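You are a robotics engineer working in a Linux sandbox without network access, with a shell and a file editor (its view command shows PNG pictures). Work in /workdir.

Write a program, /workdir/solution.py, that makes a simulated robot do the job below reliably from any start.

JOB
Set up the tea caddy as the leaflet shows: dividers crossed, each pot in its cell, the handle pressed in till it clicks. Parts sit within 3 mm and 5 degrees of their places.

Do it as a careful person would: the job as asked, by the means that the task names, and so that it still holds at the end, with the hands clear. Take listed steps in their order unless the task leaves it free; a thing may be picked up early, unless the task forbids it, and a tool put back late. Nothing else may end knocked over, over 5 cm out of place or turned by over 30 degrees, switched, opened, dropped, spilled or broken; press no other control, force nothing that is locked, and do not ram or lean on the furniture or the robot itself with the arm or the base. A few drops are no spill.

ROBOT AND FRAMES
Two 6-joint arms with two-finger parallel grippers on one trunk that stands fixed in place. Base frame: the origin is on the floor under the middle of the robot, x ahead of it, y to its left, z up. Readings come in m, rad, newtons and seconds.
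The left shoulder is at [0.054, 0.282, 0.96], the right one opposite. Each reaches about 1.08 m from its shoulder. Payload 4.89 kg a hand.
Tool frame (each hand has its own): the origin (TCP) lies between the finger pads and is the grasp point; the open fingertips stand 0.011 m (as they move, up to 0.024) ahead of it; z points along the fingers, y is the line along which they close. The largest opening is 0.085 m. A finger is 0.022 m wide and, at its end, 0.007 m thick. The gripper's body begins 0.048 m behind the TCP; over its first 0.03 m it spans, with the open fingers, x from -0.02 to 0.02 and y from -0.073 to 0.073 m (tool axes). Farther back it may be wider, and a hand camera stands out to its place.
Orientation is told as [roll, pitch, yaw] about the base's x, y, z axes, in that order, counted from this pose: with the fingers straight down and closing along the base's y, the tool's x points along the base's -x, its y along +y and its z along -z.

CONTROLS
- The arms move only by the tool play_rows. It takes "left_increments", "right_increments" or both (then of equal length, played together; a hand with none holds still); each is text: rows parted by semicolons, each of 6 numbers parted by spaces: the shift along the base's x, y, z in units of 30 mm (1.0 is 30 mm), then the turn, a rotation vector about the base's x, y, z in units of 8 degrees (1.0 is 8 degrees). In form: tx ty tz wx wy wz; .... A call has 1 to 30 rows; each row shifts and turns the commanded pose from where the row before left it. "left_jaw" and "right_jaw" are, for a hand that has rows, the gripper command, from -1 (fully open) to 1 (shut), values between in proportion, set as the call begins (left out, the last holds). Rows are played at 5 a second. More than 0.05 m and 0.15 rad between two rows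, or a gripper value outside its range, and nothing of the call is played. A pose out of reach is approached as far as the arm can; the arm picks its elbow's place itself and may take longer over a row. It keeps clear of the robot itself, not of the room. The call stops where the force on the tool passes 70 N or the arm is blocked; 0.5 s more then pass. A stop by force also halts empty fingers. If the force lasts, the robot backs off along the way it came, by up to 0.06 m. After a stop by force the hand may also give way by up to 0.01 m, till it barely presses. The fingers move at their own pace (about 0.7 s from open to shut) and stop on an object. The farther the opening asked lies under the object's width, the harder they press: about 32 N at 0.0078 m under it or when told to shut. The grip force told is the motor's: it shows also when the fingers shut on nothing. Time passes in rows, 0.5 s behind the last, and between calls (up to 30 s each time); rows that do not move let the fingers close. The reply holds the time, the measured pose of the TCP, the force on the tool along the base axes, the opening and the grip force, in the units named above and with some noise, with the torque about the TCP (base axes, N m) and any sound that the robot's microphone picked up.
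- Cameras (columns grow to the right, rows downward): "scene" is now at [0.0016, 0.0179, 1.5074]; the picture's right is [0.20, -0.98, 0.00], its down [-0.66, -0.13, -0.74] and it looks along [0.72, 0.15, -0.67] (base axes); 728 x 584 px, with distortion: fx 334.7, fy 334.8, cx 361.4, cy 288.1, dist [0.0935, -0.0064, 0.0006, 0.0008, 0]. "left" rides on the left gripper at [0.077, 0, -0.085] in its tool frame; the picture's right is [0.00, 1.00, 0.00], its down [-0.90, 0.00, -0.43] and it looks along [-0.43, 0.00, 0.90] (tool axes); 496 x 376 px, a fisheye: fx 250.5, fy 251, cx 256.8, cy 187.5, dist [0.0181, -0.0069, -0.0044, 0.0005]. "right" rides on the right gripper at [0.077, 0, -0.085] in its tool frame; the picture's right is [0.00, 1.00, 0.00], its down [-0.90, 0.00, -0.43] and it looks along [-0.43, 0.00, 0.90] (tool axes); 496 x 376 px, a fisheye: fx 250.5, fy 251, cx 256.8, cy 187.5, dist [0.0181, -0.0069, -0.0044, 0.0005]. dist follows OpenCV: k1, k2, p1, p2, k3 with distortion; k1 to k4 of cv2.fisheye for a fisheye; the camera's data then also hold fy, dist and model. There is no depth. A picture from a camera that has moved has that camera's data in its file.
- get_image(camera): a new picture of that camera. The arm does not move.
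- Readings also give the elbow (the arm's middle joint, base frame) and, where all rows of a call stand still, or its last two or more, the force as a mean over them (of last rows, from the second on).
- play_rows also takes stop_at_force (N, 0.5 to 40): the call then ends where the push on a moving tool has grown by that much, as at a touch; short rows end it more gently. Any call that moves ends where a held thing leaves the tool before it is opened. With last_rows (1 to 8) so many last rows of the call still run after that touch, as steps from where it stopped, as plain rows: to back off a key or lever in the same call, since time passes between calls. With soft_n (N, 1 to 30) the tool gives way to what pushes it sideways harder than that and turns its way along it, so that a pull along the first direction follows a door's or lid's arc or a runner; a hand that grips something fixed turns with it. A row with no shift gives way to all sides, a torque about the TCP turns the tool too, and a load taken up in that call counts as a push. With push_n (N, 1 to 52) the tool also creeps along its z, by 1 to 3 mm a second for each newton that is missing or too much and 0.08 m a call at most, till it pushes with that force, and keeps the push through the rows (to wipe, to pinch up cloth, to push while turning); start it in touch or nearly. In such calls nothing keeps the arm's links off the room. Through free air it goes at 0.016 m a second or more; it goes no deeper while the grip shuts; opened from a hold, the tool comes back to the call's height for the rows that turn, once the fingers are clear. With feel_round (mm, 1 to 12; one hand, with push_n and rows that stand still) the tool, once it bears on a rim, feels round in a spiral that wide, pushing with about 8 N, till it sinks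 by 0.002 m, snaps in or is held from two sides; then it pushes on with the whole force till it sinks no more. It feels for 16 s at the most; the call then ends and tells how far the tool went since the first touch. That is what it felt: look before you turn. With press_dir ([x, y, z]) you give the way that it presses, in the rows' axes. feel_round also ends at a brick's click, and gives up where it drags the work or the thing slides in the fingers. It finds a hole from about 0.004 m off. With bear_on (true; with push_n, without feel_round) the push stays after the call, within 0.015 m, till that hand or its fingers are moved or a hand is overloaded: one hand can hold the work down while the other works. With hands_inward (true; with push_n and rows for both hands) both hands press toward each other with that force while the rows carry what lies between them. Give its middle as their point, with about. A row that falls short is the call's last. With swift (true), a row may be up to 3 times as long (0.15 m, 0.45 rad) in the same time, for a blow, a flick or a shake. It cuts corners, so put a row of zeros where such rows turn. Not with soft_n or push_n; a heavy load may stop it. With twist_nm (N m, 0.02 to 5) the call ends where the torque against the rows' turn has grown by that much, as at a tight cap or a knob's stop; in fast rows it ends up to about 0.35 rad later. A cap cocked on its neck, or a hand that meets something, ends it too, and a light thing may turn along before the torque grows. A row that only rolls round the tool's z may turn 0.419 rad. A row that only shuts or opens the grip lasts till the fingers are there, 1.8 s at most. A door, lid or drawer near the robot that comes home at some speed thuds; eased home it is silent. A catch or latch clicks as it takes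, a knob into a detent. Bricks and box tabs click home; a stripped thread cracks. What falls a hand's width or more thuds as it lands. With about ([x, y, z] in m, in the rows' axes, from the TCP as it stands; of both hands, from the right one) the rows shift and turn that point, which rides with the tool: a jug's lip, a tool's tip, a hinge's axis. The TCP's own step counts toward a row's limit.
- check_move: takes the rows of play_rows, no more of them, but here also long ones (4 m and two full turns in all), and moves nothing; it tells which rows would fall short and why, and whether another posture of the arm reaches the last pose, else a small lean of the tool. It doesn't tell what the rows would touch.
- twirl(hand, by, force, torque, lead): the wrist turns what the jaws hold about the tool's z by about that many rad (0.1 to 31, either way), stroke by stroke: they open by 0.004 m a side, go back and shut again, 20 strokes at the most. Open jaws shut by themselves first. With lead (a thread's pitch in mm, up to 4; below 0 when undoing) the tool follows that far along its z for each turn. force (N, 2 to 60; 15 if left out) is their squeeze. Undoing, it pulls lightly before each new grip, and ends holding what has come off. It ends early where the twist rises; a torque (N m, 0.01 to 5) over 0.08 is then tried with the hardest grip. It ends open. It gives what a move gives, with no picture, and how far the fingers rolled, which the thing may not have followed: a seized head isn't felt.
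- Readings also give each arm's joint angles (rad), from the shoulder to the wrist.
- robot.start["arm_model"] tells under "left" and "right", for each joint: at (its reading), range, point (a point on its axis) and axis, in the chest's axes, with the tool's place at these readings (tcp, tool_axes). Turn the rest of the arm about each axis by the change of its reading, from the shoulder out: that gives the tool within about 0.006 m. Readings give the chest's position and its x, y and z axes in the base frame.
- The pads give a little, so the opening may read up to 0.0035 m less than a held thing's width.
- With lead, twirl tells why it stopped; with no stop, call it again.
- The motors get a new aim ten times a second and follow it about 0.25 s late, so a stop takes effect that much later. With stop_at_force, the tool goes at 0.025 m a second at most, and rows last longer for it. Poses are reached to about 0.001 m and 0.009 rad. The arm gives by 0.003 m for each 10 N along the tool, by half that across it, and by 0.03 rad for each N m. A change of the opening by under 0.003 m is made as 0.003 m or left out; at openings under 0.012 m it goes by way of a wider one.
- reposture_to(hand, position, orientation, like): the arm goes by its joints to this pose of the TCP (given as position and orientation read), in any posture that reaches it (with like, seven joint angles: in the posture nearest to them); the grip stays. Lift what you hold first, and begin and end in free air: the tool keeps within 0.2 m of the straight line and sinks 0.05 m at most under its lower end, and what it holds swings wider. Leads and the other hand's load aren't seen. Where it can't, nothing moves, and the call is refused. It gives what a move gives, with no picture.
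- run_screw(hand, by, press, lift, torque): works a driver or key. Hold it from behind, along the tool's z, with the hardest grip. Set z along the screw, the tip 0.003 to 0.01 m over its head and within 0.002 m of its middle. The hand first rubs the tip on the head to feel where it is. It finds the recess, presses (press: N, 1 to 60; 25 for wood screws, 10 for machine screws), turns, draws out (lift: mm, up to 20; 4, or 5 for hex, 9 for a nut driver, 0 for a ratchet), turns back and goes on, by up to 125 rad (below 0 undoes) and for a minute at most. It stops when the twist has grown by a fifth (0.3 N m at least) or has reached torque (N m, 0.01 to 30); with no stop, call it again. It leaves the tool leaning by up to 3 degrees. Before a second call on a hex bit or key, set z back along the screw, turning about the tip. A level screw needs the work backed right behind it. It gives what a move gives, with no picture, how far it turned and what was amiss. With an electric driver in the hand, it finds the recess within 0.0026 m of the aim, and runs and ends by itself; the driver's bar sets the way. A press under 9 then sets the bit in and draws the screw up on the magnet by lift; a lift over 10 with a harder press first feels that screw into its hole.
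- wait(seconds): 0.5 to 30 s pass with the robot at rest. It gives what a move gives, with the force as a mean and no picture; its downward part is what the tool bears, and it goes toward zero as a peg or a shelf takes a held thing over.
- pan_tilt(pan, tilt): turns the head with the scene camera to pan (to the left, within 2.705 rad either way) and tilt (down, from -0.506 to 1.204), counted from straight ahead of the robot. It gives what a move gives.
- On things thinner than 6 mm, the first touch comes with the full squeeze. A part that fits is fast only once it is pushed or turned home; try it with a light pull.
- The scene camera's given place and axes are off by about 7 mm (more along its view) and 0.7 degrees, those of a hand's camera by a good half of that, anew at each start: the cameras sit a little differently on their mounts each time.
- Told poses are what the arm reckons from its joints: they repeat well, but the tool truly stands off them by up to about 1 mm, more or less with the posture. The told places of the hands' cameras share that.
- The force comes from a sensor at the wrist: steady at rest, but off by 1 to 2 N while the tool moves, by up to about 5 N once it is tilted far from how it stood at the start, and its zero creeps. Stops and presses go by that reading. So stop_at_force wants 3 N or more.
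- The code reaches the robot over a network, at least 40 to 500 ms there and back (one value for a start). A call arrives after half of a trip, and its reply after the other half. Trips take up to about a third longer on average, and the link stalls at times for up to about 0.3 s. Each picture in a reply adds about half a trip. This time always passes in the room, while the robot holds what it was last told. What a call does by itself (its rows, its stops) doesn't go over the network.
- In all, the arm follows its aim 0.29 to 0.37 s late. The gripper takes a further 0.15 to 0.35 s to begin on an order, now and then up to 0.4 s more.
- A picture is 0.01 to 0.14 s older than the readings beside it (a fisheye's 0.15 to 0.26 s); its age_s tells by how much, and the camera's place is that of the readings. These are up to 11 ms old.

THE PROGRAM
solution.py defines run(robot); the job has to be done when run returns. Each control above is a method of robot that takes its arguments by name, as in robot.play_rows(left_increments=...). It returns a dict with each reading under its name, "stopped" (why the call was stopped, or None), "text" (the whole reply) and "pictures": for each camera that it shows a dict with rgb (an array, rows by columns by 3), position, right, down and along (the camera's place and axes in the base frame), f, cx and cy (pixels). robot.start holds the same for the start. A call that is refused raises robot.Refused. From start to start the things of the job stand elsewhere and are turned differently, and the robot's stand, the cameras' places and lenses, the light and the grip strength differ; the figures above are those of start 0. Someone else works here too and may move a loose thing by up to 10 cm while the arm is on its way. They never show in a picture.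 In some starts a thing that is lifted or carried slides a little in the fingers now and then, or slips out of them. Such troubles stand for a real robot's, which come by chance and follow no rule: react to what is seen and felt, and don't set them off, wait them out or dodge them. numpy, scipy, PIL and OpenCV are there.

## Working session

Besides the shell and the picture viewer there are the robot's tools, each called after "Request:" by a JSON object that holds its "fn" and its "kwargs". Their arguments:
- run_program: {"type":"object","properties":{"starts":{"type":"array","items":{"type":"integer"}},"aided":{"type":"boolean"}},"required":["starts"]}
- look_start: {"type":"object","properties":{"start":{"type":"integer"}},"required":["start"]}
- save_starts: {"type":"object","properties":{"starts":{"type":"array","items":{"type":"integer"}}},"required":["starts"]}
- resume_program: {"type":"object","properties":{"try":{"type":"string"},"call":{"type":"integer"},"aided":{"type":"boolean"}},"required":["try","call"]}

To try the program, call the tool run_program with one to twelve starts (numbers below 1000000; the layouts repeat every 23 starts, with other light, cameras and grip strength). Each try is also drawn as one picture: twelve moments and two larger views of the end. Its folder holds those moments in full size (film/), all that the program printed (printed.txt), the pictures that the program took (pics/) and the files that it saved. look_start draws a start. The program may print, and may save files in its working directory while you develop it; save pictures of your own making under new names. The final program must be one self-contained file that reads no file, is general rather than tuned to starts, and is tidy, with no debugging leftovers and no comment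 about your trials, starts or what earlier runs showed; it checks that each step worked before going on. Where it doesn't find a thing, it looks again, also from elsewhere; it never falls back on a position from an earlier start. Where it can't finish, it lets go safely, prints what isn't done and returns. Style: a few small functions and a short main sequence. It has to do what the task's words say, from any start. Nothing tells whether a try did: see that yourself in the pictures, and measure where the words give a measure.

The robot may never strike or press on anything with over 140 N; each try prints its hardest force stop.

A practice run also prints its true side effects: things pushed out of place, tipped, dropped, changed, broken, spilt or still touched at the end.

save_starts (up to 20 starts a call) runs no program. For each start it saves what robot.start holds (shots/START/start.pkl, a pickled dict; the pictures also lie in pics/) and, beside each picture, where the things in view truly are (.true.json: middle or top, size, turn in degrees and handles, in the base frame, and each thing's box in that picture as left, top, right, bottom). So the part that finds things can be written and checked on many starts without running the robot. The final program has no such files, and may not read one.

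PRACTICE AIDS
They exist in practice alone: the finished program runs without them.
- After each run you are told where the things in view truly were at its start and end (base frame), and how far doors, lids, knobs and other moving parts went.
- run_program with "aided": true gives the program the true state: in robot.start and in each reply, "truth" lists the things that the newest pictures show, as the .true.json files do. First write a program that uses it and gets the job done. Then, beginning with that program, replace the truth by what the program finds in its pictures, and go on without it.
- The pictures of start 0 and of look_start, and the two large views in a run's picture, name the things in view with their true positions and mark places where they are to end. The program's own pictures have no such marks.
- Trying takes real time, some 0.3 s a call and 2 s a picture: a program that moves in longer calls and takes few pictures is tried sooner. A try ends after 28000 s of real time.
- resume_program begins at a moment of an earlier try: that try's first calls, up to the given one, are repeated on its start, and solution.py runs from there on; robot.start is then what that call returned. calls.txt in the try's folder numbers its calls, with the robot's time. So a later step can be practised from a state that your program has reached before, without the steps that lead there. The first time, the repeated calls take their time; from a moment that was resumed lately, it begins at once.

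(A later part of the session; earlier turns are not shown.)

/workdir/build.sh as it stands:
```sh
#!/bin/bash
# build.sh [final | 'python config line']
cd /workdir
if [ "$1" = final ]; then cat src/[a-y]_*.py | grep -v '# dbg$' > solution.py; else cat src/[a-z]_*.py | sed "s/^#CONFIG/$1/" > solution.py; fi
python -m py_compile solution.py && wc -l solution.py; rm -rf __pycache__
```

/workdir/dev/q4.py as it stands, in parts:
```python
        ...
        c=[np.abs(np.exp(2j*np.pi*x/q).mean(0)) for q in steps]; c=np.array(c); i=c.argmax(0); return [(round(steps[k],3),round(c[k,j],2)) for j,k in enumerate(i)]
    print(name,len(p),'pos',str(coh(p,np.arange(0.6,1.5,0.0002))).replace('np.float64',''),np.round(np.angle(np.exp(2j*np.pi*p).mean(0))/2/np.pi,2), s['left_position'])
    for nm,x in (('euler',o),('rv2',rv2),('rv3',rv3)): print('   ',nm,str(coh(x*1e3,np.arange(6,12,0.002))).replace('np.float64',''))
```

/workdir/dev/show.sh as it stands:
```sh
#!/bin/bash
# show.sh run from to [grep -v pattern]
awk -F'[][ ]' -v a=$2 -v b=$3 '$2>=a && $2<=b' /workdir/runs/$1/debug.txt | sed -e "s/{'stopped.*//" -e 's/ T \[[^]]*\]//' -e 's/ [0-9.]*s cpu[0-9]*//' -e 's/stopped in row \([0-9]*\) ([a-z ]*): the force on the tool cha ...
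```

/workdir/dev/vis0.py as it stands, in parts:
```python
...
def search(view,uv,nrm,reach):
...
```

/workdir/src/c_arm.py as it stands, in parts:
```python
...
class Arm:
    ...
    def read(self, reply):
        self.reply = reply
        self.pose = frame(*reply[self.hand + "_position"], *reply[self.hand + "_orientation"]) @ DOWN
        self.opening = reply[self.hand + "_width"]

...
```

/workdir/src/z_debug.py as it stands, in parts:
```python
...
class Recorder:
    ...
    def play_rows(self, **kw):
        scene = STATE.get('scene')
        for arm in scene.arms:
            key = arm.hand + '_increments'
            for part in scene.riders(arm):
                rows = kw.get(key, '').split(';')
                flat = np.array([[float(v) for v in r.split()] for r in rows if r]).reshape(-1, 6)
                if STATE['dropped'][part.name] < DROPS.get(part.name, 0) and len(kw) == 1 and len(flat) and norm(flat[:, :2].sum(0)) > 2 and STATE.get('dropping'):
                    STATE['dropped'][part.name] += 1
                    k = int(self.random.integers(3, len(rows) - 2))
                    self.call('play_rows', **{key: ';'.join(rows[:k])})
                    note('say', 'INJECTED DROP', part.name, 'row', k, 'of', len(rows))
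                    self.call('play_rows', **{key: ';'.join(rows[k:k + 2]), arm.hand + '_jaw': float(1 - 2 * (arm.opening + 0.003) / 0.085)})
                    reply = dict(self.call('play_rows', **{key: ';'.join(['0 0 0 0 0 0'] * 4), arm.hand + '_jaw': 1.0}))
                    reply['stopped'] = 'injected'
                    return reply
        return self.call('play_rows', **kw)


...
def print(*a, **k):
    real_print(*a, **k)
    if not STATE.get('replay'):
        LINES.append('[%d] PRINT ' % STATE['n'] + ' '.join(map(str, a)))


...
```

View /workdir/view/cases.png

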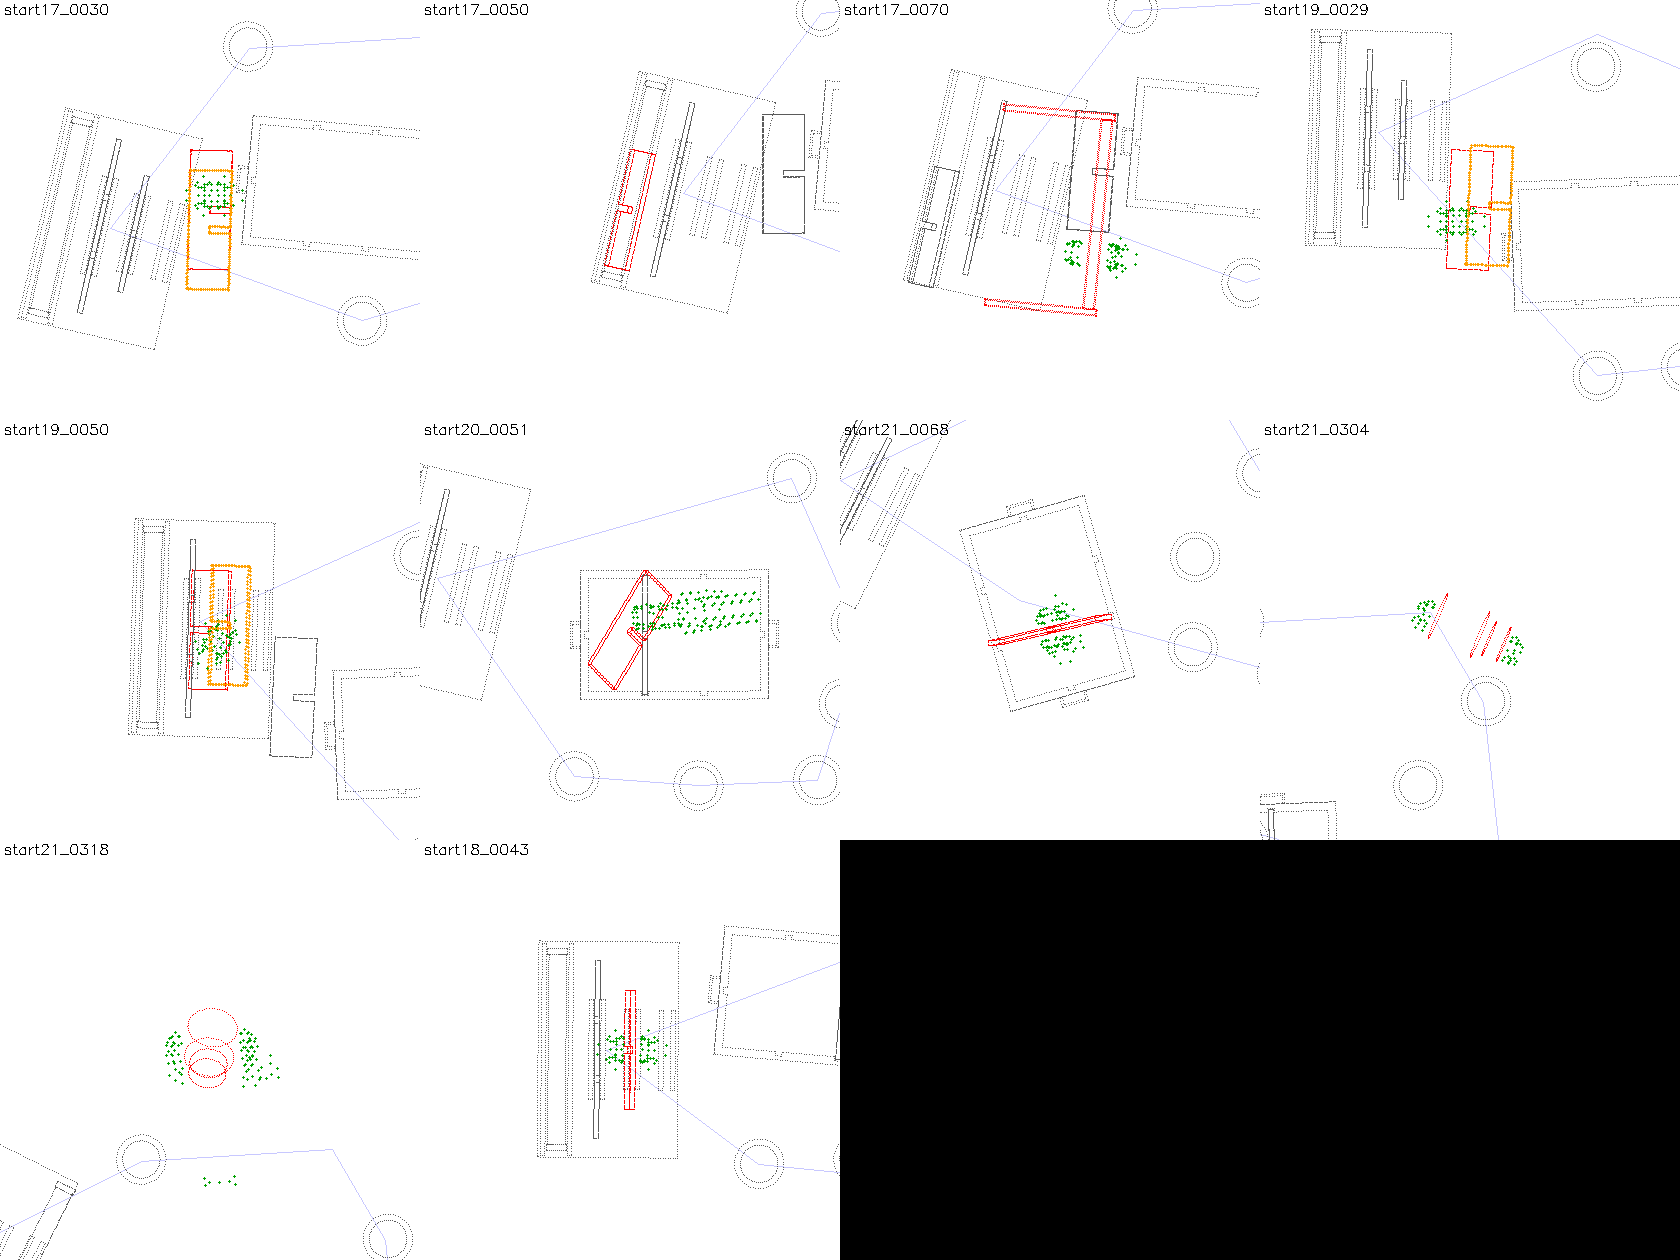

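```bash
cd /workdir && python - <<'E'
import glob,re
for f in sorted(glob.glob('runs/01[0-7]_*/debug.txt')):
    L=open(f).read().split('\n')
    for i,l in enumerate(L):
        if 'slipped out' in l:
            g=[x for x in L[:i] if '  go ' in x][-2:]
            def pos(x):
                m=re.search(r'go . \((\S+) (\S+) (\S+) .*err \[\s*(\S+)\s+(\S+)\s+(\S+?)\s*\]',x); v=list(map(float,m.groups())); return [round(v[k]+v[k+3]) for k in range(3)]
            try: a,b=pos(g[0]),pos(g[1])
            except Exception: continue
            t=[x for x in L[i-3:i+25] if 'TUMBLED' in x or 'TRUTH LEFT' in x]
            print(f[5:-10],l.split('the ')[-1][:22],'from',a,'d',[b[k]-a[k] for k in range(3)],g[1].split('stopped')[-1][:14] if 'stopped' in g[1] else '', '|',re.sub(r'^\[.*?\]\s*','',t[0])[:75] if t else '')
E
```

```text
016_start11 tea pot slipped out. from [922, 47, 824] d [0, 0, 83]  in row 6 (lef | TRUTH LEFT tea pot [922. 125. 767.] 63.0 tilt 102
016_start12 first short divider sl from [846, 268, 790] d [-9, -99, 78]  in row 8 (lef | TRUTH LEFT short divider1 [845. 236. 747.] -21.0 tilt 101
016_start7 handle slipped out. from [793, 392, 860] d [-1, -28, 78]  in row 6 (lef | TRUTH LEFT caddy handle [794. 392. 804.] -4.0 tilt 0
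017_start15 second short divider s from [764, 303, 789] d [51, -221, 78]  in row 19 (le | TRUTH LEFT short divider0 [799.  95. 777.] -45.0 tilt 83
017_start18 second short divider s from [812, 406, 791] d [11, -30, 77]  in row 6 (lef | TRUTH LEFT short divider0 [812. 413. 769.] 0.0 tilt 8
017_start18 long divider slipped o from [812, 448, 790] d [11, -47, 129]  in row 9 (lef | TRUTH LEFT long divider [815. 429. 769.] 5.0 tilt 0
017_start18 coffee pot slipped out from [879, 44, 822] d [0, 12, 84]  in row 7 (lef | TRUTH LEFT coffee pot [883.  93. 779.] -72.0 tilt 57
```

```bash
cd /workdir && python - <<'E'
def sub(f, a, b):
    s=open(f).read(); assert s.count(a)==1,(f,a,s.count(a)); open(f,'w').write(s.replace(a,b))
sub('src/z_debug.py',"k = int(self.random.integers(3, len(rows) - 2))","k = int(self.random.integers(3, min(len(rows) - 2, 9 if self.random.random() < 0.65 else 99)))")
E
./build.sh "DROPS = {'first short divider': 1, 'second short divider': 1, 'long divider': 1, 'handle': 1}; ONLY = tuple(DROPS); CAP = 380"; cp -r src src_019
```

```text
1736 solution.py
```

Request:
{"fn": "run_program", "kwargs": {"starts": [17,19,3,10], "aided": true}}

```text
start 17: the program ran to its end; ended at 895 s after 296 calls; force stops 0; side effects: none; picture: runs/019_start17/film.png
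truly, at the start (base frame, m): tea caddy middle [0.82, 0.096, 0.766], turned -95.0 degrees; short divider middle [0.776, 0.303, 0.769], turned -13.0 degrees; short divider middle [0.768, 0.269, 0.769], turned -13.0 degrees; long divider middle [0.784, 0.338, 0.769], turned -13.0 degrees; tea pot middle [0.752, -0.149, 0.777], turned 70.0 degrees; sugar pot middle [0.973, -0.013, 0.777], turned 108.0 degrees; cardamom pot middle [0.859, -0.074, 0.777], turned 163.0 degrees; ginger pot middle [0.688, 0.075, 0.777], turned 18.0 degrees; coffee pot middle [0.869, -0.181, 0.777], turned -8.0 degrees; milk powder pot middle [0.962, 0.188, 0.777], turned 160.0 degrees; caddy handle middle [0.793, 0.376, 0.804], turned -13.0 degrees; divider rack middle [0.781, 0.327, 0.75], turned -103.0 degrees; chai carton middle [0.705, -0.255, 0.751], turned -86.0 degrees; cocoa carton middle [0.783, -0.251, 0.75], turned -95.0 degrees
truly, at the end (base frame, m): tea caddy middle [0.82, 0.094, 0.766], turned -95.0 degrees; short divider middle [0.78, 0.319, 0.768], turned 167.0 degrees; short divider middle [0.822, 0.123, 0.771], turned -5.0 degrees; long divider middle [0.784, 0.341, 0.769], turned -13.0 degrees; tea pot middle [0.752, -0.149, 0.777], turned 70.0 degrees; sugar pot middle [0.973, -0.013, 0.777], turned 108.0 degrees; cardamom pot middle [0.859, -0.074, 0.777], turned 163.0 degrees; ginger pot middle [0.688, 0.075, 0.777], turned 18.0 degrees; coffee pot middle [0.869, -0.181, 0.777], turned -8.0 degrees; milk powder pot middle [0.962, 0.188, 0.777], turned 160.0 degrees; caddy handle middle [0.793, 0.377, 0.804], turned -13.0 degrees
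truly, parts that move: green mailer left inner wall turns from 90 (shut) to 0 (open) degrees: -0 at the start, -0 to -0 on the way, -0 at the end
Trying again: the first short divider slipped out.
Trying again: the second short divider slipped out.
Trying again: the second short divider slipped out.
Stopped, as the second short divider could not be put in its place. Not in place: second short divider, long divider, cardamom pot, sugar pot, tea pot, milk powder pot, coffee pot, ginger pot, handle.

start 19: the program ran to its end; ended at 898 s after 337 calls; force stops 0; side effects: none; picture: runs/019_start19/film.png
truly, at the start (base frame, m): tea caddy middle [0.755, 0.094, 0.766], turned -88.0 degrees; short divider middle [0.858, 0.298, 0.769], turned -2.0 degrees; short divider middle [0.857, 0.263, 0.769], turned -2.0 degrees; long divider middle [0.86, 0.333, 0.769], turned -2.0 degrees; tea pot middle [0.74, -0.074, 0.777], turned -87.0 degrees; sugar pot middle [0.623, 0.103, 0.777], turned 96.0 degrees; cardamom pot middle [0.931, 0.103, 0.777], turned -7.0 degrees; ginger pot middle [0.663, -0.103, 0.777], turned 119.0 degrees; coffee pot middle [0.824, -0.158, 0.777], turned -78.0 degrees; milk powder pot middle [0.631, 0.015, 0.777], turned -49.0 degrees; caddy handle middle [0.861, 0.373, 0.804], turned -2.0 degrees; chai carton middle [0.655, -0.255, 0.751], turned -86.0 degrees; cocoa carton middle [0.733, -0.251, 0.75], turned -95.0 degrees; divider rack middle [0.859, 0.322, 0.75], turned -92.0 degrees; toffee carton middle [0.811, -0.255, 0.75], turned -87.0 degrees; green mailer left inner wall middle [0.732, -0.349, 0.741], turned to -0.0 degrees (shut 90.0, open 0.0)
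truly, at the end (base frame, m): tea caddy middle [0.755, 0.096, 0.766], turned -87.0 degrees; short divider middle [0.757, 0.067, 0.771], turned 3.0 degrees; short divider middle [0.754, 0.125, 0.771], turned 3.0 degrees; long divider middle [0.756, 0.096, 0.771], turned 93.0 degrees; tea pot middle [0.74, -0.074, 0.777], turned -87.0 degrees; sugar pot middle [0.623, 0.103, 0.777], turned 96.0 degrees; cardamom pot middle [0.932, 0.103, 0.777], turned -8.0 degrees; ginger pot middle [0.663, -0.103, 0.777], turned 119.0 degrees; coffee pot middle [0.824, -0.158, 0.777], turned -78.0 degrees; milk powder pot middle [0.631, 0.015, 0.777], turned -49.0 degrees; caddy handle middle [0.755, 0.096, 0.814], turned -87.0 degrees; chai carton middle [0.655, -0.255, 0.751], turned -86.0 degrees; green mailer left front ear middle [0.653, -0.423, 0.741], turned to -0.0 degrees (shut 90.0, open 0.0); green mailer front wall middle [0.652, -0.53, 0.741], turned to 0.0 degrees (shut 90.0, open 0.0); green mailer left inner wall middle [0.732, -0.349, 0.741], turned to -0.0 degrees (shut 90.0, open 0.0); cocoa carton middle [0.733, -0.251, 0.75], turned -95.0 degrees
truly, parts that move: green mailer left inner wall turns from 90 (shut) to 0 (open) degrees: -0 at the start, -0 to -0 on the way, -0 at the end; green mailer left front ear turns from 90 (shut) to 0 (open) degrees: -0 at the start, -0 to -0 on the way, -0 at the end; green mailer front wall turns from 90 (shut) to 0 (open) degrees: 0 at the start, 0 to 0 on the way, 0 at the end
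Trying again: the first short divider slipped out.
Trying again: the second short divider slipped out.
Trying again: the handle slipped out.
Trying again: the long divider slipped out.

start 3: the program ran to its end; ended at 1030 s after 380 calls; force stops 0; side effects: long divider is still touched; picture: runs/019_start3/film.png
truly, at the start (base frame, m): tea caddy middle [0.821, 0.096, 0.766], turned -87.0 degrees; short divider middle [0.791, 0.3, 0.769], turned -1.0 degrees; short divider middle [0.79, 0.265, 0.769], turned -1.0 degrees; long divider middle [0.791, 0.335, 0.769], turned -1.0 degrees; tea pot middle [0.701, 0.058, 0.777], turned -10.0 degrees; sugar pot middle [0.692, -0.028, 0.777], turned -78.0 degrees; cardamom pot middle [0.868, -0.105, 0.777], turned -112.0 degrees; ginger pot middle [0.779, -0.095, 0.777], turned 91.0 degrees; coffee pot middle [0.969, 0.043, 0.777], turned 173.0 degrees; milk powder pot middle [0.953, -0.114, 0.777], turned -76.0 degrees; caddy handle middle [0.792, 0.375, 0.804], turned -1.0 degrees; divider rack middle [0.791, 0.324, 0.75], turned -91.0 degrees
truly, at the end (base frame, m): tea caddy middle [0.821, 0.093, 0.766], turned -87.0 degrees; short divider middle [0.822, 0.064, 0.771], turned -177.0 degrees; short divider middle [0.819, 0.123, 0.771], turned 3.0 degrees; long divider middle [0.791, 0.335, 0.797], turned -1.0 degrees; tea pot middle [0.701, 0.058, 0.777], turned -10.0 degrees; sugar pot middle [0.692, -0.028, 0.777], turned -78.0 degrees; cardamom pot middle [0.868, -0.105, 0.777], turned -112.0 degrees; ginger pot middle [0.779, -0.095, 0.777], turned 91.0 degrees; coffee pot middle [0.969, 0.043, 0.777], turned 173.0 degrees; milk powder pot middle [0.953, -0.114, 0.777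], turned -76.0 degrees; caddy handle middle [0.79, 0.263, 0.804], turned -1.0 degrees; divider rack middle [0.791, 0.324, 0.75], turned -91.0 degrees
truly, parts that move: green mailer left inner wall turns from 90 (shut) to 0 (open) degrees: -0 at the start, -0 to -0 on the way, -0 at the end
Trying again: the first short divider slipped out.
Trying again: the second short divider slipped out.
Trying again: the handle slipped out.
Trying again: the long divider slipped out.
Traceback (most recent call last):
  File "solution.py", line 1728, in run
    real_run(Recorder(robot))
    ~~~~~~~~^^^^^^^^^^^^^^^^^
  File "solution.py", line 1538, in run
    bring(scene, part, Target(scene.caddy, part.home, HANDLING[part.shape].depth))
    ~~~~~^^^^^^^^^^^^^^^^^^^^^^^^^^^^^^^^^^^^^^^^^^^^^^^^^^^^^^^^^^^^^^^^^^^^^^^^^
  File "solution.py", line 1704, in bring
    real_bring(scene, part, *a)
    ~~~~~~~~~~^^^^^^^^^^^^^^^^^
  File "solution.py", line 1513, in bring
    known = (advance if known else recover)(scene, part, target)
  File "solution.py", line 1489, in advance
    return put(scene, part, targets) and not fallen
           ~~~^^^^^^^^^^^^^^^^^^^^^^
  File "solution.py", line 1462, in put
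    if (in_line or take_aim(scene, part, target)) and lower(part, target):
                                                      ~~~~~^^^^^^^^^^^^^^
  File "solution.py", line 1417, in lower
    arm.sink(height - 6 * MM)
    ~~~~~~~~^^^^^^^^^^^^^^^^^
  File "solution.py", line 774, in sink
    self.probe((height - self.pose[2, 3]) * UP, **manner)
    ~~~~~~~~~~^^^^^^^^^^^^^^^^^^^^^^^^^^^^^^^^^^^^^^^^^^^
  File "solution.py", line 771, in probe
    self.go(*goals, step=step, still=1, stop_at_force=force)
    ~~~~~~~^^^^^^^^^^^^^^^^^^^^^^^^^^^^^^^^^^^^^^^^^^^^^^^^^
  File "solution.py", line 750, in go
    self.read(self.robot.play_rows(**{self.hand + "_increments": text}, **options))
              ~~~~~~~~~~~~~~~~~~~~^^^^^^^^^^^^^^^^^^^^^^^^^^^^^^^^^^^^^^^^^^^^^^^^
  File "solution.py", line 1686, in play_rows
    return self.call('play_rows', **kw)
           ~~~~~~~~~^^^^^^^^^^^^^^^^^^^
  File "solution.py", line 1659, in call
    raise KeyError('CAP reached')
KeyError: 'CAP reached'

start 10: the program ran to its end; ended at 1005 s after 345 calls; force stops 0; side effects: none; picture: runs/019_start10/film.png
truly, at the start (base frame, m): tea caddy middle [0.714, 0.093, 0.766], turned -1.0 degrees; short divider middle [0.788, 0.228, 0.769], turned -2.0 degrees; short divider middle [0.787, 0.193, 0.769], turned -2.0 degrees; long divider middle [0.79, 0.263, 0.769], turned -2.0 degrees; tea pot middle [0.815, -0.176, 0.777], turned -75.0 degrees; sugar pot middle [0.902, -0.005, 0.777], turned -43.0 degrees; cardamom pot middle [0.912, -0.135, 0.777], turned -123.0 degrees; ginger pot middle [0.597, -0.045, 0.777], turned 93.0 degrees; coffee pot middle [0.758, -0.092, 0.777], turned -180.0 degrees; milk powder pot middle [0.889, 0.118, 0.777], turned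 87.0 degrees; caddy handle middle [0.791, 0.303, 0.804], turned -2.0 degrees; divider rack middle [0.789, 0.252, 0.75], turned -92.0 degrees; chai carton middle [0.655, -0.255, 0.751], turned -86.0 degrees; cocoa carton middle [0.733, -0.251, 0.75], turned -95.0 degrees; green mailer left front ear middle [0.653, -0.423, 0.741], turned to -0.0 degrees (shut 90.0, open 0.0); green mailer left inner wall middle [0.732, -0.349, 0.741], turned to -0.0 degrees (shut 90.0, open 0.0)
truly, at the end (base frame, m): tea caddy middle [0.714, 0.093, 0.766], turned -1.0 degrees; short divider middle [0.744, 0.092, 0.771], turned 89.0 degrees; short divider middle [0.684, 0.093, 0.771], turned -91.0 degrees; long divider middle [0.713, 0.093, 0.771], turned 179.0 degrees; tea pot middle [0.815, -0.176, 0.777], turned -75.0 degrees; sugar pot middle [0.902, -0.005, 0.777], turned -43.0 degrees; cardamom pot middle [0.912, -0.135, 0.777], turned -123.0 degrees; ginger pot middle [0.597, -0.045, 0.777], turned 93.0 degrees; coffee pot middle [0.758, -0.092, 0.777], turned -180.0 degrees; milk powder pot middle [0.889, 0.118, 0.777], turned 87.0 degrees; caddy handle middle [0.714, 0.093, 0.814], turned -1.0 degrees; green mailer left front ear middle [0.653, -0.423, 0.741], turned to -0.0 degrees (shut 90.0, open 0.0); chai carton middle [0.655, -0.255, 0.751], turned -86.0 degrees; green mailer front wall middle [0.652, -0.53, 0.741], turned to 0.0 degrees (shut 90.0, open 0.0); green mailer left wall top middle [0.732, -0.38, 0.741], turned to -0.0 degrees (shut 90.0, open 0.0); green mailer left outer wall middle [0.732, -0.413, 0.741], turned to -0.0 degrees (shut 90.0, open 0.0)
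truly, parts that move: green mailer left front ear turns from 90 (shut) to 0 (open) degrees: -0 at the start, -0 to -0 on the way, -0 at the end; green mailer left inner wall turns from 90 (shut) to 0 (open) degrees: -0 at the start, -0 to -0 on the way, -0 at the end; green mailer front wall turns from 90 (shut) to 0 (open) degrees: 0 at the start, 0 to 0 on the way, 0 at the end; green mailer left wall top turns from 90 (shut) to 0 (open) degrees: -0 at the start, -0 to -0 on the way, -0 at the end; green mailer left outer wall turns from 90 (shut) to 0 (open) degrees: -0 at the start, -0 to -0 on the way, -0 at the end
Trying again: the first short divider slipped out.
Trying again: the second short divider slipped out.
Trying again: the handle slipped out.
Trying again: the long divider slipped out.
```

```bash
cd /workdir; cat > dev/story.sh <<'E'
#!/bin/bash
# story.sh run [from] : the main events
grep -E "PLAN|DRAG|TUMBLED|PRINT|INJECT|gripped|lowered|LEFT" runs/$1/debug.txt | sed -E 's/\[([0-9]+) [^]]*cpu([0-9]+)\]/\1/; s/ +/ /g; s/first short divider/S1/; s/second short divider/S2/; s/long divider/L/; s/ mm over its seat//; s/lowered to/low/; s/array//g; s/views [0-9] //; s/Trying again: //' | awk -v f=${2:-0} '{n=$1; gsub(/[^0-9]/,"",n); if (n+0>=f) print}' | python -c "
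import sys,re
out=''
for l in sys.stdin:
    l=l.strip()
    if 'PLAN' in l: l=re.sub(r\", '\(.*?\)'\",'',l).replace(\"'\",'').replace('cost ','')
    if 'gripped' in l: l=re.sub(r'gripped .* w','g',l)
    if 'LEFT' in l: continue
    if 'TUMBLED' in l: l=re.sub(r'\(\S+ \S+ \S+ \|','(',l)[:${W:-170}]
    out+=('\n' if re.search('PLAN|TUMB|DRAG',l) else '; ')+l
print(out)
"
E
chmod +x dev/story.sh; dev/story.sh 019_start17; tail -1 runs/019_start17/debug.txt;  dev/story.sh 019_start3
```

```text
9 PLAN S1 (left 0.26 w 5); 14 g 4.9; 15 INJECTED DROP S1 row 6 of 11; [17] PRINT the S1 slipped out.
29 TUMBLED S1 0.76 ( 13.83 -0.32 -4.73) middle [785. 212. 761.3] truth [(([776., 303., 769.]), -13.0, 0), (([787., 211., 761.]), -5.0, 15)]
29 PLAN S1 (left 0.14 w 5) (right 0.14 w 5) (left 0.00 w 5); 35 g 4.9; 42 g 4.9; 52 g 4.9; 61 low 0.4
64 PLAN S2 (left 0.53 w 5); 69 g 4.9; 70 INJECTED DROP S2 row 5 of 13; [72] PRINT the S2 slipped out.
84 TUMBLED S2 0.81 ( 89.61 0.46 3.43) middle [768.7 220.6 741.3] truth [(([770., 220., 742.]), 3.0, 90), (([822., 123., 771.]), -5.0, 0)]
84 PLAN S2 (left 0.28 w 42) (right 0.06 w 5) (left 0.00 w 5); 90 g 42.2; 98 g 4.9; 108 g 5.3; 116 low 3.3
131 TUMBLED S2 0.72 ( 0.49 -0.29 167.30) middle [773.6 304.5 768.8] truth [(([775., 304., 769.]), 167.0, 0), (([822., 123., 771.]), -5.0, 0)]
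131 PLAN S2 (left 0.56 w 5); 137 g 5.3; [138] PRINT the S2 slipped out.
150 TUMBLED S2 0.74 ( 64.37 -0.26 167.24) middle [778.2 319.6 766.8] truth [(([780., 319., 768.]), 167.0, 68), (([822., 123., 771.]), -5.0, 0)]
150 DRAG S2 (764.8 314.7 795.9 | 0.00 0.00 30.00) [ -4. -20. 0.]
166 TUMBLED S2 0.74 ( 65.47 0.08 167.11) middle [778.3 319.7 766.6] truth [(([780., 319., 768.]), 167.0, 67), (([822., 123., 771.]), -5.0, 0)]
166 DRAG S2 (765.0 314.7 795.8 | 0.00 0.00 30.00) [ -4. -19. 0.]
182 TUMBLED S2 0.75 ( -65.43 -0.06 -12.85) middle [778.3 320. 766.8] truth [(([780., 319., 768.]), 167.0, 68), (([822., 123., 771.]), -5.0, 0)]
182 DRAG S2 (764.1 311.3 794.3 | 0.00 0.00 30.00) [ -4. -19. 0.]
198 TUMBLED S2 0.75 ( -65.82 -0.10 -12.96) middle [778.5 319.9 766.5] truth [(([780., 319., 768.]), 167.0, 68), (([822., 123., 771.]), -5.0, 0)]
198 DRAG S2 (788.4 310.0 794.9 | 0.00 0.00 30.00) [ -4. -19. 0.]
214 TUMBLED S2 0.76 ( 64.92 -0.09 167.14) middle [778.2 320. 767.2] truth [(([780., 319., 768.]), 167.0, 68), (([822., 123., 771.]), -5.0, 0)]
214 DRAG S2 (764.9 315.0 796.4 | 0.00 0.00 30.00) [ -4. -19. 0.]
230 TUMBLED S2 0.72 ( 65.90 0.10 167.09) middle [778.6 319.9 766.3] truth [(([780., 319., 768.]), 167.0, 68), (([822., 123., 771.]), -5.0, 0)]
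230 DRAG S2 (765.3 314.9 795.5 | 0.00 0.00 30.00) [ -4. -19. 0.]
246 TUMBLED S2 0.76 ( 65.75 0.09 167.21) middle [778.4 320. 766.7] truth [(([780., 319., 768.]), 167.0, 68), (([822., 123., 771.]), -5.0, 0)]
246 DRAG S2 (765.1 315.0 795.9 | 0.00 0.00 30.00) [ 1. -20. 0.]
262 TUMBLED S2 0.73 ( 65.42 0.05 167.10) middle [778.3 320. 766.6] truth [(([780., 319., 768.]), 167.0, 68), (([822., 123., 771.]), -5.0, 0)]
262 DRAG S2 (765.0 315.0 795.8 | 0.00 0.00 30.00) [ -4. -19. 0.]
278 TUMBLED S2 0.75 ( -65.68 -0.13 -12.87) middle [778.6 320. 766.4] truth [(([780., 319., 768.]), 167.0, 68), (([822., 123., 771.]), -5.0, 0)]
278 DRAG S2 (788.5 310.1 794.7 | 0.00 0.00 30.00) [ -4. -19. 0.]
294 TUMBLED S2 0.74 ( 65.37 0.03 167.15) middle [778.4 319.9 766.8] truth [(([780., 319., 768.]), 167.0, 68), (([822., 123., 771.]), -5.0, 0)]; [294] PRINT Stopped, as the S2 could not be put in its place. Not in place: second short divider, L, cardamom pot, sugar pot, tea pot, milk powder pot, coffee pot, ginger pot, handle.
[296 894.5s cpu246] rss 262

9 PLAN S1 (left 0.26 w 5); 14 g 4.9; 15 INJECTED DROP S1 row 3 of 11; [17] PRINT the S1 slipped out.
29 TUMBLED S1 0.79 ( 0.02 -0.03 -0.92) middle [791.2 265.3 768.7] truth [(([791., 300., 769.]), -1.0, 0), (([791., 265., 769.]), -1.0, 0)]
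29 PLAN S1 (left 0.29 w 5); 35 g 4.9; 44 low -0.3
47 PLAN S2 (left 0.54 w 5); 52 g 4.9; 53 INJECTED DROP S2 row 10 of 13; [55] PRINT the S2 slipped out.
67 TUMBLED S2 0.77 ( -88.29 -0.02 -179.05) middle [821.6 64.1 793.7] truth [(([821., 64., 794.]), 1.0, 90), (([819., 124., 771.]), 3.0, 0)]
67 PLAN S2 (left 0.20 w 42) (right 0.06 w 5) (left 0.00 w 5); 72 g 42.0; 79 g 5.2; 89 g 4.9; 97 low 0.5
112 TUMBLED S2 0.77 ( -0.14 -0.11 178.93) middle [791.7 300.5 768.9] truth [(([792., 300., 769.]), 179.0, 0), (([819., 124., 771.]), 3.0, 0)]
112 PLAN S2 (left 0.54 w 5); 117 g 4.9; 124 low -0.3
127 PLAN handle (left 0.00 w 18); 133 g 17.7; 134 INJECTED DROP handle row 6 of 10; [136] PRINT the handle slipped out.
148 TUMBLED handle 0.77 ( -0.06 0.00 178.18) middle [789.4 300.3 804. ] truth [(([789., 300., 804.]), -2.0, 0)]
148 PLAN handle (left 0.00 w 18); 153 g 17.7; 158 low -0.7
161 PLAN L (left 0.77 w 5); 166 g 4.9; 167 INJECTED DROP L row 6 of 22; [169] PRINT the L slipped out.
181 TUMBLED L 0.64 ( 88.04 -0.01 -27.96) middle [804. 334.5 762.2] truth [(([804., 335., 762.]), -28.0, 90)]
181 PLAN L (left 0.29 w 42) (right 0.15 w 5) (left 0.00 w 5); 186 g 42.0; 193 g 4.9; 203 g 4.9; 212 low 2.1
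227 TUMBLED L 0.75 ( -178.52 -0.01 -86.36) middle [821.4 94.7 771.1] truth [(([821., 95., 771.]), -86.0, 0)]
227 PLAN L (left 0.00 w 5) (right 0.15 w 5) (left 0.00 w 5); 233 g 4.9; 241 g 5.2; 251 g 4.9; 262 low 32.2; 263 low 15.7; 264 low 15.7
279 TUMBLED L 0.65 ( -178.99 -9.98 -86.85) middle [820.8 93.4 796.7] truth [(([821., 93., 798.]), -87.0, 170)]
279 PLAN L (left 0.00 w 5) (right 0.15 w 5) (left 0.00 w 5); 285 g 4.9; 293 g 4.9; 303 g 4.9; 315 low 43.7; 316 low 3.0; 317 low 2.9
332 TUMBLED L 0.75 ( -178.47 -0.05 -86.24) middle [820.1 93.1 771.2] truth [(([820., 93., 771.]), -86.0, 0)]
332 PLAN L (left 0.00 w 5) (right 0.15 w 5) (left 0.00 w 5); 337 g 4.9; 345 g 4.9; 355 g 5.2; 366 low 19.1; 367 low 18.7; 368 low 18.4; 374 low 30.2; 375 low 16.4; 376 low 16.2; [380] PRINT Traceback (most recent call last):
```

```bash
cd /workdir && dev/show.sh runs/019_start17 108 119 | cut -c1-230; dev/show.sh runs/019_start17 131 138 | cut -c1-230;  dev/show.sh runs/019_start17 151 155 | cut -c1-260; dev/story.sh 019_start19;  dev/story.sh 019_start10
```

```text
9 PLAN S1 (left 0.26 w 5); 14 g 4.9; 15 INJECTED DROP S1 row 4 of 12; [17] PRINT the S1 slipped out.
29 TUMBLED S1 0.77 ( -0.28 0.01 -1.77) middle [855.8 262. 769.2] truth [(([858., 298., 769.]), -2.0, 0), (([857., 263., 769.]), -2.0, 0)]
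29 PLAN S1 (left 0.25 w 5); 34 g 4.9; 40 low 0.6
43 PLAN S2 (left 0.54 w 5); 49 g 4.9; 50 INJECTED DROP S2 row 6 of 14; [52] PRINT the S2 slipped out.
64 TUMBLED S2 0.82 ( 0.74 -0.08 177.46) middle [814.9 199.4 761.6] truth [(([816., 201., 761.]), -3.0, 0), (([755., 123., 771.]), 2.0, 0)]
64 PLAN S2 (left 0.55 w 5); 70 g 4.9; 77 low 0.1
80 PLAN handle (left 0.00 w 18); 86 g 18.0; 87 INJECTED DROP handle row 7 of 10; [89] PRINT the handle slipped out.
101 TUMBLED handle 0.72 ( -0.00 -0.58 178.82) middle [857.4 266.7 804.3] truth [(([858., 268., 804.]), -1.0, 0)]
101 PLAN handle (left 0.01 w 18); 106 g 18.0; 110 low -1.2
113 PLAN L (left 0.77 w 5); 119 g 4.9; 120 INJECTED DROP L row 14 of 22; [122] PRINT the L slipped out.
134 TUMBLED L 0.71 ( 80.29 25.08 -16.31) middle [842.3 166.3 781.7] truth [(([843., 167., 782.]), -17.0, 83)]
134 PLAN L (left 0.15 w 42) (right 0.15 w 5) (left 0.00 w 5); 140 g 42.0; 147 g 4.9; 157 g 5.2; 168 low -0.5
184 TUMBLED L 0.70 ( -178.46 -0.10 -87.57) middle [754.6 91.8 771. ] truth [(([755., 94., 771.]), -88.0, 0)]
184 PLAN L (left 0.00 w 5) (right 0.15 w 5) (left 0.00 w 5); 190 g 5.2; 198 g 4.9; 208 g 4.9; 218 low 24.1; 219 low 10.3; 220 low 10.2
235 TUMBLED L 0.62 ( -179.21 -10.14 92.70) middle [751.4 98.5 798.5] truth [(([752., 99., 799.]), -88.0, 170)]
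235 PLAN L (left 0.00 w 5) (right 0.15 w 5) (left 0.00 w 5); 241 g 4.9; 248 g 5.2; 258 g 5.2; 270 low 36.4; 271 low 20.0; 272 low 20.0; 278 low 28.9; 279 low 19.1; 280 low 18.1; 287 low 15.1; 288 low 14.5
303 TUMBLED L 0.74 ( -0.99 -9.95 93.01) middle [754.3 105. 799.2] truth [(([755., 106., 799.]), 93.0, 10)]
303 PLAN L (left 0.72 w 5); 308 g 4.9; 315 low 0.3
318 PLAN handle (left 0.24 w 18); 324 g 18.0; 331 low 0.7

9 PLAN S1 (left 0.51 w 5); 14 g 4.8; 15 INJECTED DROP S1 row 4 of 20; [17] PRINT the S1 slipped out.
29 TUMBLED S1 0.77 ( -0.17 0.13 -1.93) middle [785.6 192.6 768.5] truth [(([788., 228., 769.]), -2.0, 0), (([787., 192., 769.]), -2.0, 0)]
29 PLAN S1 (left 0.56 w 5); 35 g 4.8; 42 low -0.5
45 PLAN S2 (left 0.78 w 5); 50 g 4.8; 51 INJECTED DROP S2 row 5 of 20; [53] PRINT the S2 slipped out.
65 TUMBLED S2 0.74 ( -88.47 -0.04 178.18) middle [783.5 198.6 761.5] truth [(([784., 198., 762.]), -2.0, 90), (([684., 93., 771.]), -91.0, 0)]
65 PLAN S2 (left 0.28 w 42) (right 0.06 w 5) (left 0.00 w 5); 71 g 42.0; 78 g 5.2; 88 g 5.2; 96 low -1.6
111 TUMBLED S2 0.74 ( -179.08 0.14 -1.46) middle [785.2 229.1 768.9] truth [(([786., 228., 769.]), 178.0, 0), (([684., 93., 771.]), -91.0, 0)]
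111 PLAN S2 (left 0.06 w 5) (right 0.14 w 5) (left 0.00 w 5); 117 g 4.8; 124 g 4.8; 134 g 4.8; 142 low -6.1
157 TUMBLED S2 0.67 ( -178.67 -0.09 -1.69) middle [776.1 231. 767.4] truth [(([777., 230., 769.]), -2.0, 180), (([684., 93., 771.]), -91.0, 0)]
157 PLAN S2 (left 0.06 w 5) (right 0.14 w 5) (left 0.00 w 5); 163 g 4.8; 170 g 4.8; 180 g 5.2; 188 low -4.0
204 TUMBLED S2 0.76 ( 1.02 -0.16 177.90) middle [776. 230.5 768.9] truth [(([777., 230., 769.]), 178.0, 0), (([684., 93., 771.]), -91.0, 0)]
204 PLAN S2 (left 0.80 w 5); 210 g 4.8; 219 low -0.3
222 PLAN handle (left 0.00 w 18); 227 g 18.1; 228 INJECTED DROP handle row 3 of 10; [230] PRINT the handle slipped out.
242 TUMBLED handle 0.73 ( -0.29 0.11 178.16) middle [790.7 305. 804.1] truth [(([792., 304., 804.]), -2.0, 0)]
242 PLAN handle (left 0.01 w 18); 247 g 18.1; 251 low -1.0
254 PLAN L (left 0.53 w 5); 259 g 4.8; 260 INJECTED DROP L row 3 of 14; [262] PRINT the L slipped out.
274 TUMBLED L 0.70 ( 88.78 -0.11 178.82) middle [789.6 295.6 761.6] truth [(([791., 295., 762.]), -1.0, 90)]
274 PLAN L (left 0.15 w 42) (right 0.15 w 5) (left 0.00 w 5); 280 g 42.0; 287 g 4.8; 297 g 4.8; 309 low 0.5
324 TUMBLED L 0.72 ( -0.75 0.14 -0.81) middle [712.7 93. 770.6] truth [(([713., 93., 771.]), 179.0, 0)]
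324 PLAN handle (left 0.01 w 18); 330 g 18.1; 339 low -0.7awk: fatal: cannot open file `/workdir/runs/runs/019_start17/debug.txt' for reading: No such file or directory
awk: fatal: cannot open file `/workdir/runs/runs/019_start17/debug.txt' for reading: No such file or directory
awk: fatal: cannot open file `/workdir/runs/runs/019_start17/debug.txt' for reading: No such file or directory
```

```bash
cd /workdir && dev/show.sh 019_start17 108 119 | cut -c1-200; dev/show.sh 019_start17 131 138 | cut -c1-200;  dev/show.sh 019_start17 151 155 | cut -c1-260; cat dev/dump.py
```

```text
[108]   go l (719.1 43.2 903.8 | -0.60 47.57 89.41) err [ 0.4  0.7 -0.3] [-1. -1.  3.] F [1.5, -0.5, 0.1] w 5.3 33.7   
[108] gripped second short divider w 5.3
[109]     TRUTH SLID short divider0 [-11.4   1.4  42.6] -> [ 3.9  0.2 28.8] tilt 88
[109]   go r (719.7 -3.4 924.1 | 0.11 47.50 -89.82) err [-0.2 -0.   0.3] [-0. -1.  1.] F [0.1, -1.4, -2.2] w 28.9 0.0   
[110]   go r (719.6 -77.1 991.9 | 0.15 47.50 -89.76) err [0.4 0.2 0.1] [-0. -0.  0.] F [0.3, -1.2, -2.8] w 28.9 0.1   
[111]   go r (424.5 -333.7 1102.0 | 0.00 0.00 -7.53) err [ 0.2 -0.9  0.3] [-1.  5. -3.] F [0.3, 0.2, -0.7] w 28.9 0.1   
[112]   go l (759.6 307.1 870.2 | -0.00 -40.00 -13.02) err [-1.   0.3 -0.2] [-1.  1.  3.] F [-0.3, -1.2, 0.7] w 4.9 33.3   
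[113]   match milk powder pot r0.02 0.59 (957.4 190.4 739.6 | 0.00 -0.00 1.07) d [-3.1  0.5 -0.4]
[113]   match rack r0.02 0.64 (779.2 327.7 739.0 | 0.00 0.00 -13.08) d [-0.6  0.6 -1. ]
[113]   held second short divider (773.3 304.1 825.8 | 0.12 -0.07 167.09) tool (15.2 0.1 44.2 | 0.04 -40.00 -179.97) pick 0 [0.7, 0.62, 0.6, 0.58, 0.57, 0.49, 0.59, 0.49, 0.45, 0.57, 0.48, 0.44]
[114]     TRUTH SLID short divider0 [ 3.9  0.2 28.8] -> [ 4.4 -0.9 31. ] tilt 0
[114]   go l (759.0 307.6 810.2 | 0.04 -40.00 -13.05) err [-0.   0.1  0.3] [-2. -5. -3.] F [-1.1, -0.4, 1.4] w 4.9 33.7   
[115]   go l (759.0 307.6 810.2 | 0.04 -40.00 -13.05) err [ 0.2  0.2 -0.2] [3. 2. 5.] F [-0.5, 0.2, 1.1] w 4.9 33.0   
[116]   go l (759.1 307.7 786.2 | 0.16 -39.92 -12.95) err [ 0.1 -0.   9.3] [-1. -5. -1.] F [-0.7, -1.0, 1.3] w 4.9 33.4 {'stop_at_force': 4} TOUCH
[116] lowered to 3.3 mm over its seat
[117]     TRUTH LEFT short divider0 [775. 304. 769.] 167.0 tilt 0
[117]   go l (759.2 307.7 795.5 | 0.17 -40.22 -13.01) err [0. 0. 0.] [ 1. -0.  1.] F [-0.3, -0.7, 0.8] w 14.8 0.0   
[118]   go l (759.1 307.5 864.2 | 0.25 -40.22 -13.01) err [-0.5  0.3 -0.1] [ 1. -0.  0.] F [-0.9, -0.4, 0.8] w 14.8 0.1   
[119]   match rack r0.02 0.65 (779.3 327.9 738.9 | 0.00 0.00 -13.03) d [ 0.1  0.2 -1.1]
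[119]   refine second short divider 0.75 (773.2 304.5 747.7 | 0.03 -0.03 167.16) local (-0.7 -24.1 7.7 | 0.03 -0.03 -179.81)
[131] TUMBLED second short divider 0.72 (773.4 304.3 747.8 | 0.49 -0.29 167.30) middle [773.6 304.5 768.8] views 4 truth [(([775., 304., 769.]), 167.0, 0), (([822., 123., 771.]), -5.0, 0)]
[131] PLAN second short divider ('left cost 0.56 w 5', '(0.0 4.1 42.0 | 6.49 0.00 180.00)')
[132]   go l (771.3 294.0 854.3 | 6.00 0.29 -12.70) err [-0.3 -0.3 -0.5] [-2. -3.  2.] F [0.5, 0.8, 0.7] w 18.2 0.0   
[133]   refine second short divider 0.75 (773.9 304.0 747.8 | 0.16 -0.30 167.34) local (773.9 304.0 747.8 | 0.16 -0.30 167.34)
[134]   go l (771.7 293.1 854.1 | 6.32 0.30 -12.66) err [-0.5 -0.7  0.3] [-0. -0. -1.] F [0.0, 0.2, 0.0] w 18.2 0.0   
[135]   go l (771.7 293.1 854.1 | 6.32 0.30 -12.66) err [0.4 0.5 0.3] [ 2. -1. -3.] F [0.0, -0.1, 1.2] w 18.2 0.2   
[136]   go l (773.5 300.4 790.0 | 6.38 0.29 -12.77) err [ 0.2 -0.5 -0.8] [ 1. -0. -1.] F [0.1, -0.2, 1.5] w 18.2 0.1 {'stop_at_force': 5}  
[137]   go l (773.5 300.4 790.0 | 6.38 0.29 -12.77) err [ 0.2 -0.5 -0.8] [ 1. -0. -1.] F [-0.3, -0.2, 1.5] w 5.3 33.8   
[137] gripped second short divider w 5.3
[138]     TRUTH LEFT short divider0 [780. 319. 768.] 167.0 tilt 68
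[138]     TRUTH MOVED long divider [784. 338. 769.] -13.0 -> [784. 340. 769.] -13.0 tilt 12
[138]   go l (817.1 65.5 867.6 | 0.00 0.00 -4.84) err [-36.9 185.1  -0.3] [  91.  -11. -112.] F [0.4, 0.5, 1.3] w 0.0 26.7  stopped in row 7 (left hand): the held thing left the tool; the commanded po
[138] PRINT Trying again: the second short divider slipped out.
[151]   go l (764.8 314.7 857.8 | 0.00 0.00 30.00) err [ 0.5 -0.2 -0.4] [ 3. -1. -4.] F [0.0, -0.4, 1.5] w 6.5 0.1   
[152]   go l (765.1 314.6 776.0 | 0.07 -0.07 29.87) err [ 0.5 -0.2 20.8] [ 1. -0. -1.] F [-0.1, -0.7, 2.0] w 6.1 0.0 {'stop_at_force': 4} TOUCH
[153]   go l (761.2 294.9 796.8 | 0.11 -0.11 29.79) err [ 0.   0.1 -7.7] [ 0. -0.  0.] F [0.4, 0.5, 1.1] w 6.5 0.1 {'push_n': 5, 'press_dir': [0, 0, -1]}  
[154]   go l (761.2 295.0 789.1 | 0.11 -0.11 29.79) err [ 0.2 -0.2  0.8] [-0.  0.  0.] F [0.5, -0.8, 3.2] w 16.0 0.1   
[155]   go l (761.4 294.8 850.3 | 0.11 -0.11 29.79) err [-0.6  0.3 -0.9] [ 0. -0.  0.] F [0.4, 0.4, -0.1] w 16.3 0.1   
"""Replays a run and keeps the scene at each search for a lost part."""
from replay import *
import os
os.makedirs('/workdir/cases',exist_ok=True)
def snap(scene):
    idx={id(t):i for i,t in enumerate(scene.things+list(scene.arms))}
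    return dict(things=[(idx.get(id(t.carrier)),t.seat,t.local.copy()) for t in scene.things],
      arms=[(a.correction.copy(),a.calibrated,a.swing_limit) for a in scene.arms], spread=scene.spread.points)
for name in sys.argv[1:]:
    def hook(kind,*a):
        if kind=='tumbled':
            views,part,score,pose,centre=a; sc=STATE['scene']; n=STATE['n']
            start={k:v for k,v in LOG['start'].items()}
            pickle.dump(dict(start=start,snap=snap(sc),part=sc.things.index(part),pose=pose,score=score,centre=centre,
               views=[(v.picture,v.opening) for v in views],truth={k:v[2] for k,v in STATE['truth'].items()}),open(f'/workdir/cases/{name}_{n:04d}.pkl','wb'))
    name,_,upto=name.partition(':')
    replay(name,int(upto or 10**9),hook=hook); print(name,STATE['n'],flush=True)
```

```bash
cd /workdir/dev && (timeout 570 python dump.py 019_start17:170 019_start10 > /tmp/a 2>&1 & timeout 570 python dump.py 019_start3 019_start19 > /tmp/b 2>&1; wait); tail -3 /tmp/a /tmp/b | cut -c1-200; ls ../cases | grep 019 | tr '\n' ' '
```

```text
019_start10_0029.pkl 019_start10_0065.pkl 019_start10_0111.pkl 019_start10_0157.pkl 019_start10_0204.pkl 019_start10_0242.pkl 019_start10_0274.pkl 019_start10_0324.pkl 019_start17_0029.pkl 019_start17_0084.pkl 019_start17_0131.pkl 019_start17_0150.pkl 019_start17_0166.pkl 019_start19_0029.pkl 019_start19_0064.pkl 019_start19_0101.pkl 019_start19_0134.pkl 019_start19_0184.pkl 019_start19_0235.pkl 019_start19_0303.pkl 019_start3_0029.pkl 019_start3_0067.pkl 019_start3_0112.pkl 019_start3_0148.pkl 019_start3_0181.pkl 019_start3_0227.pkl 019_start3_0279.pkl 019_start3_0332.pkl tail: option used in invalid context -- 3
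```

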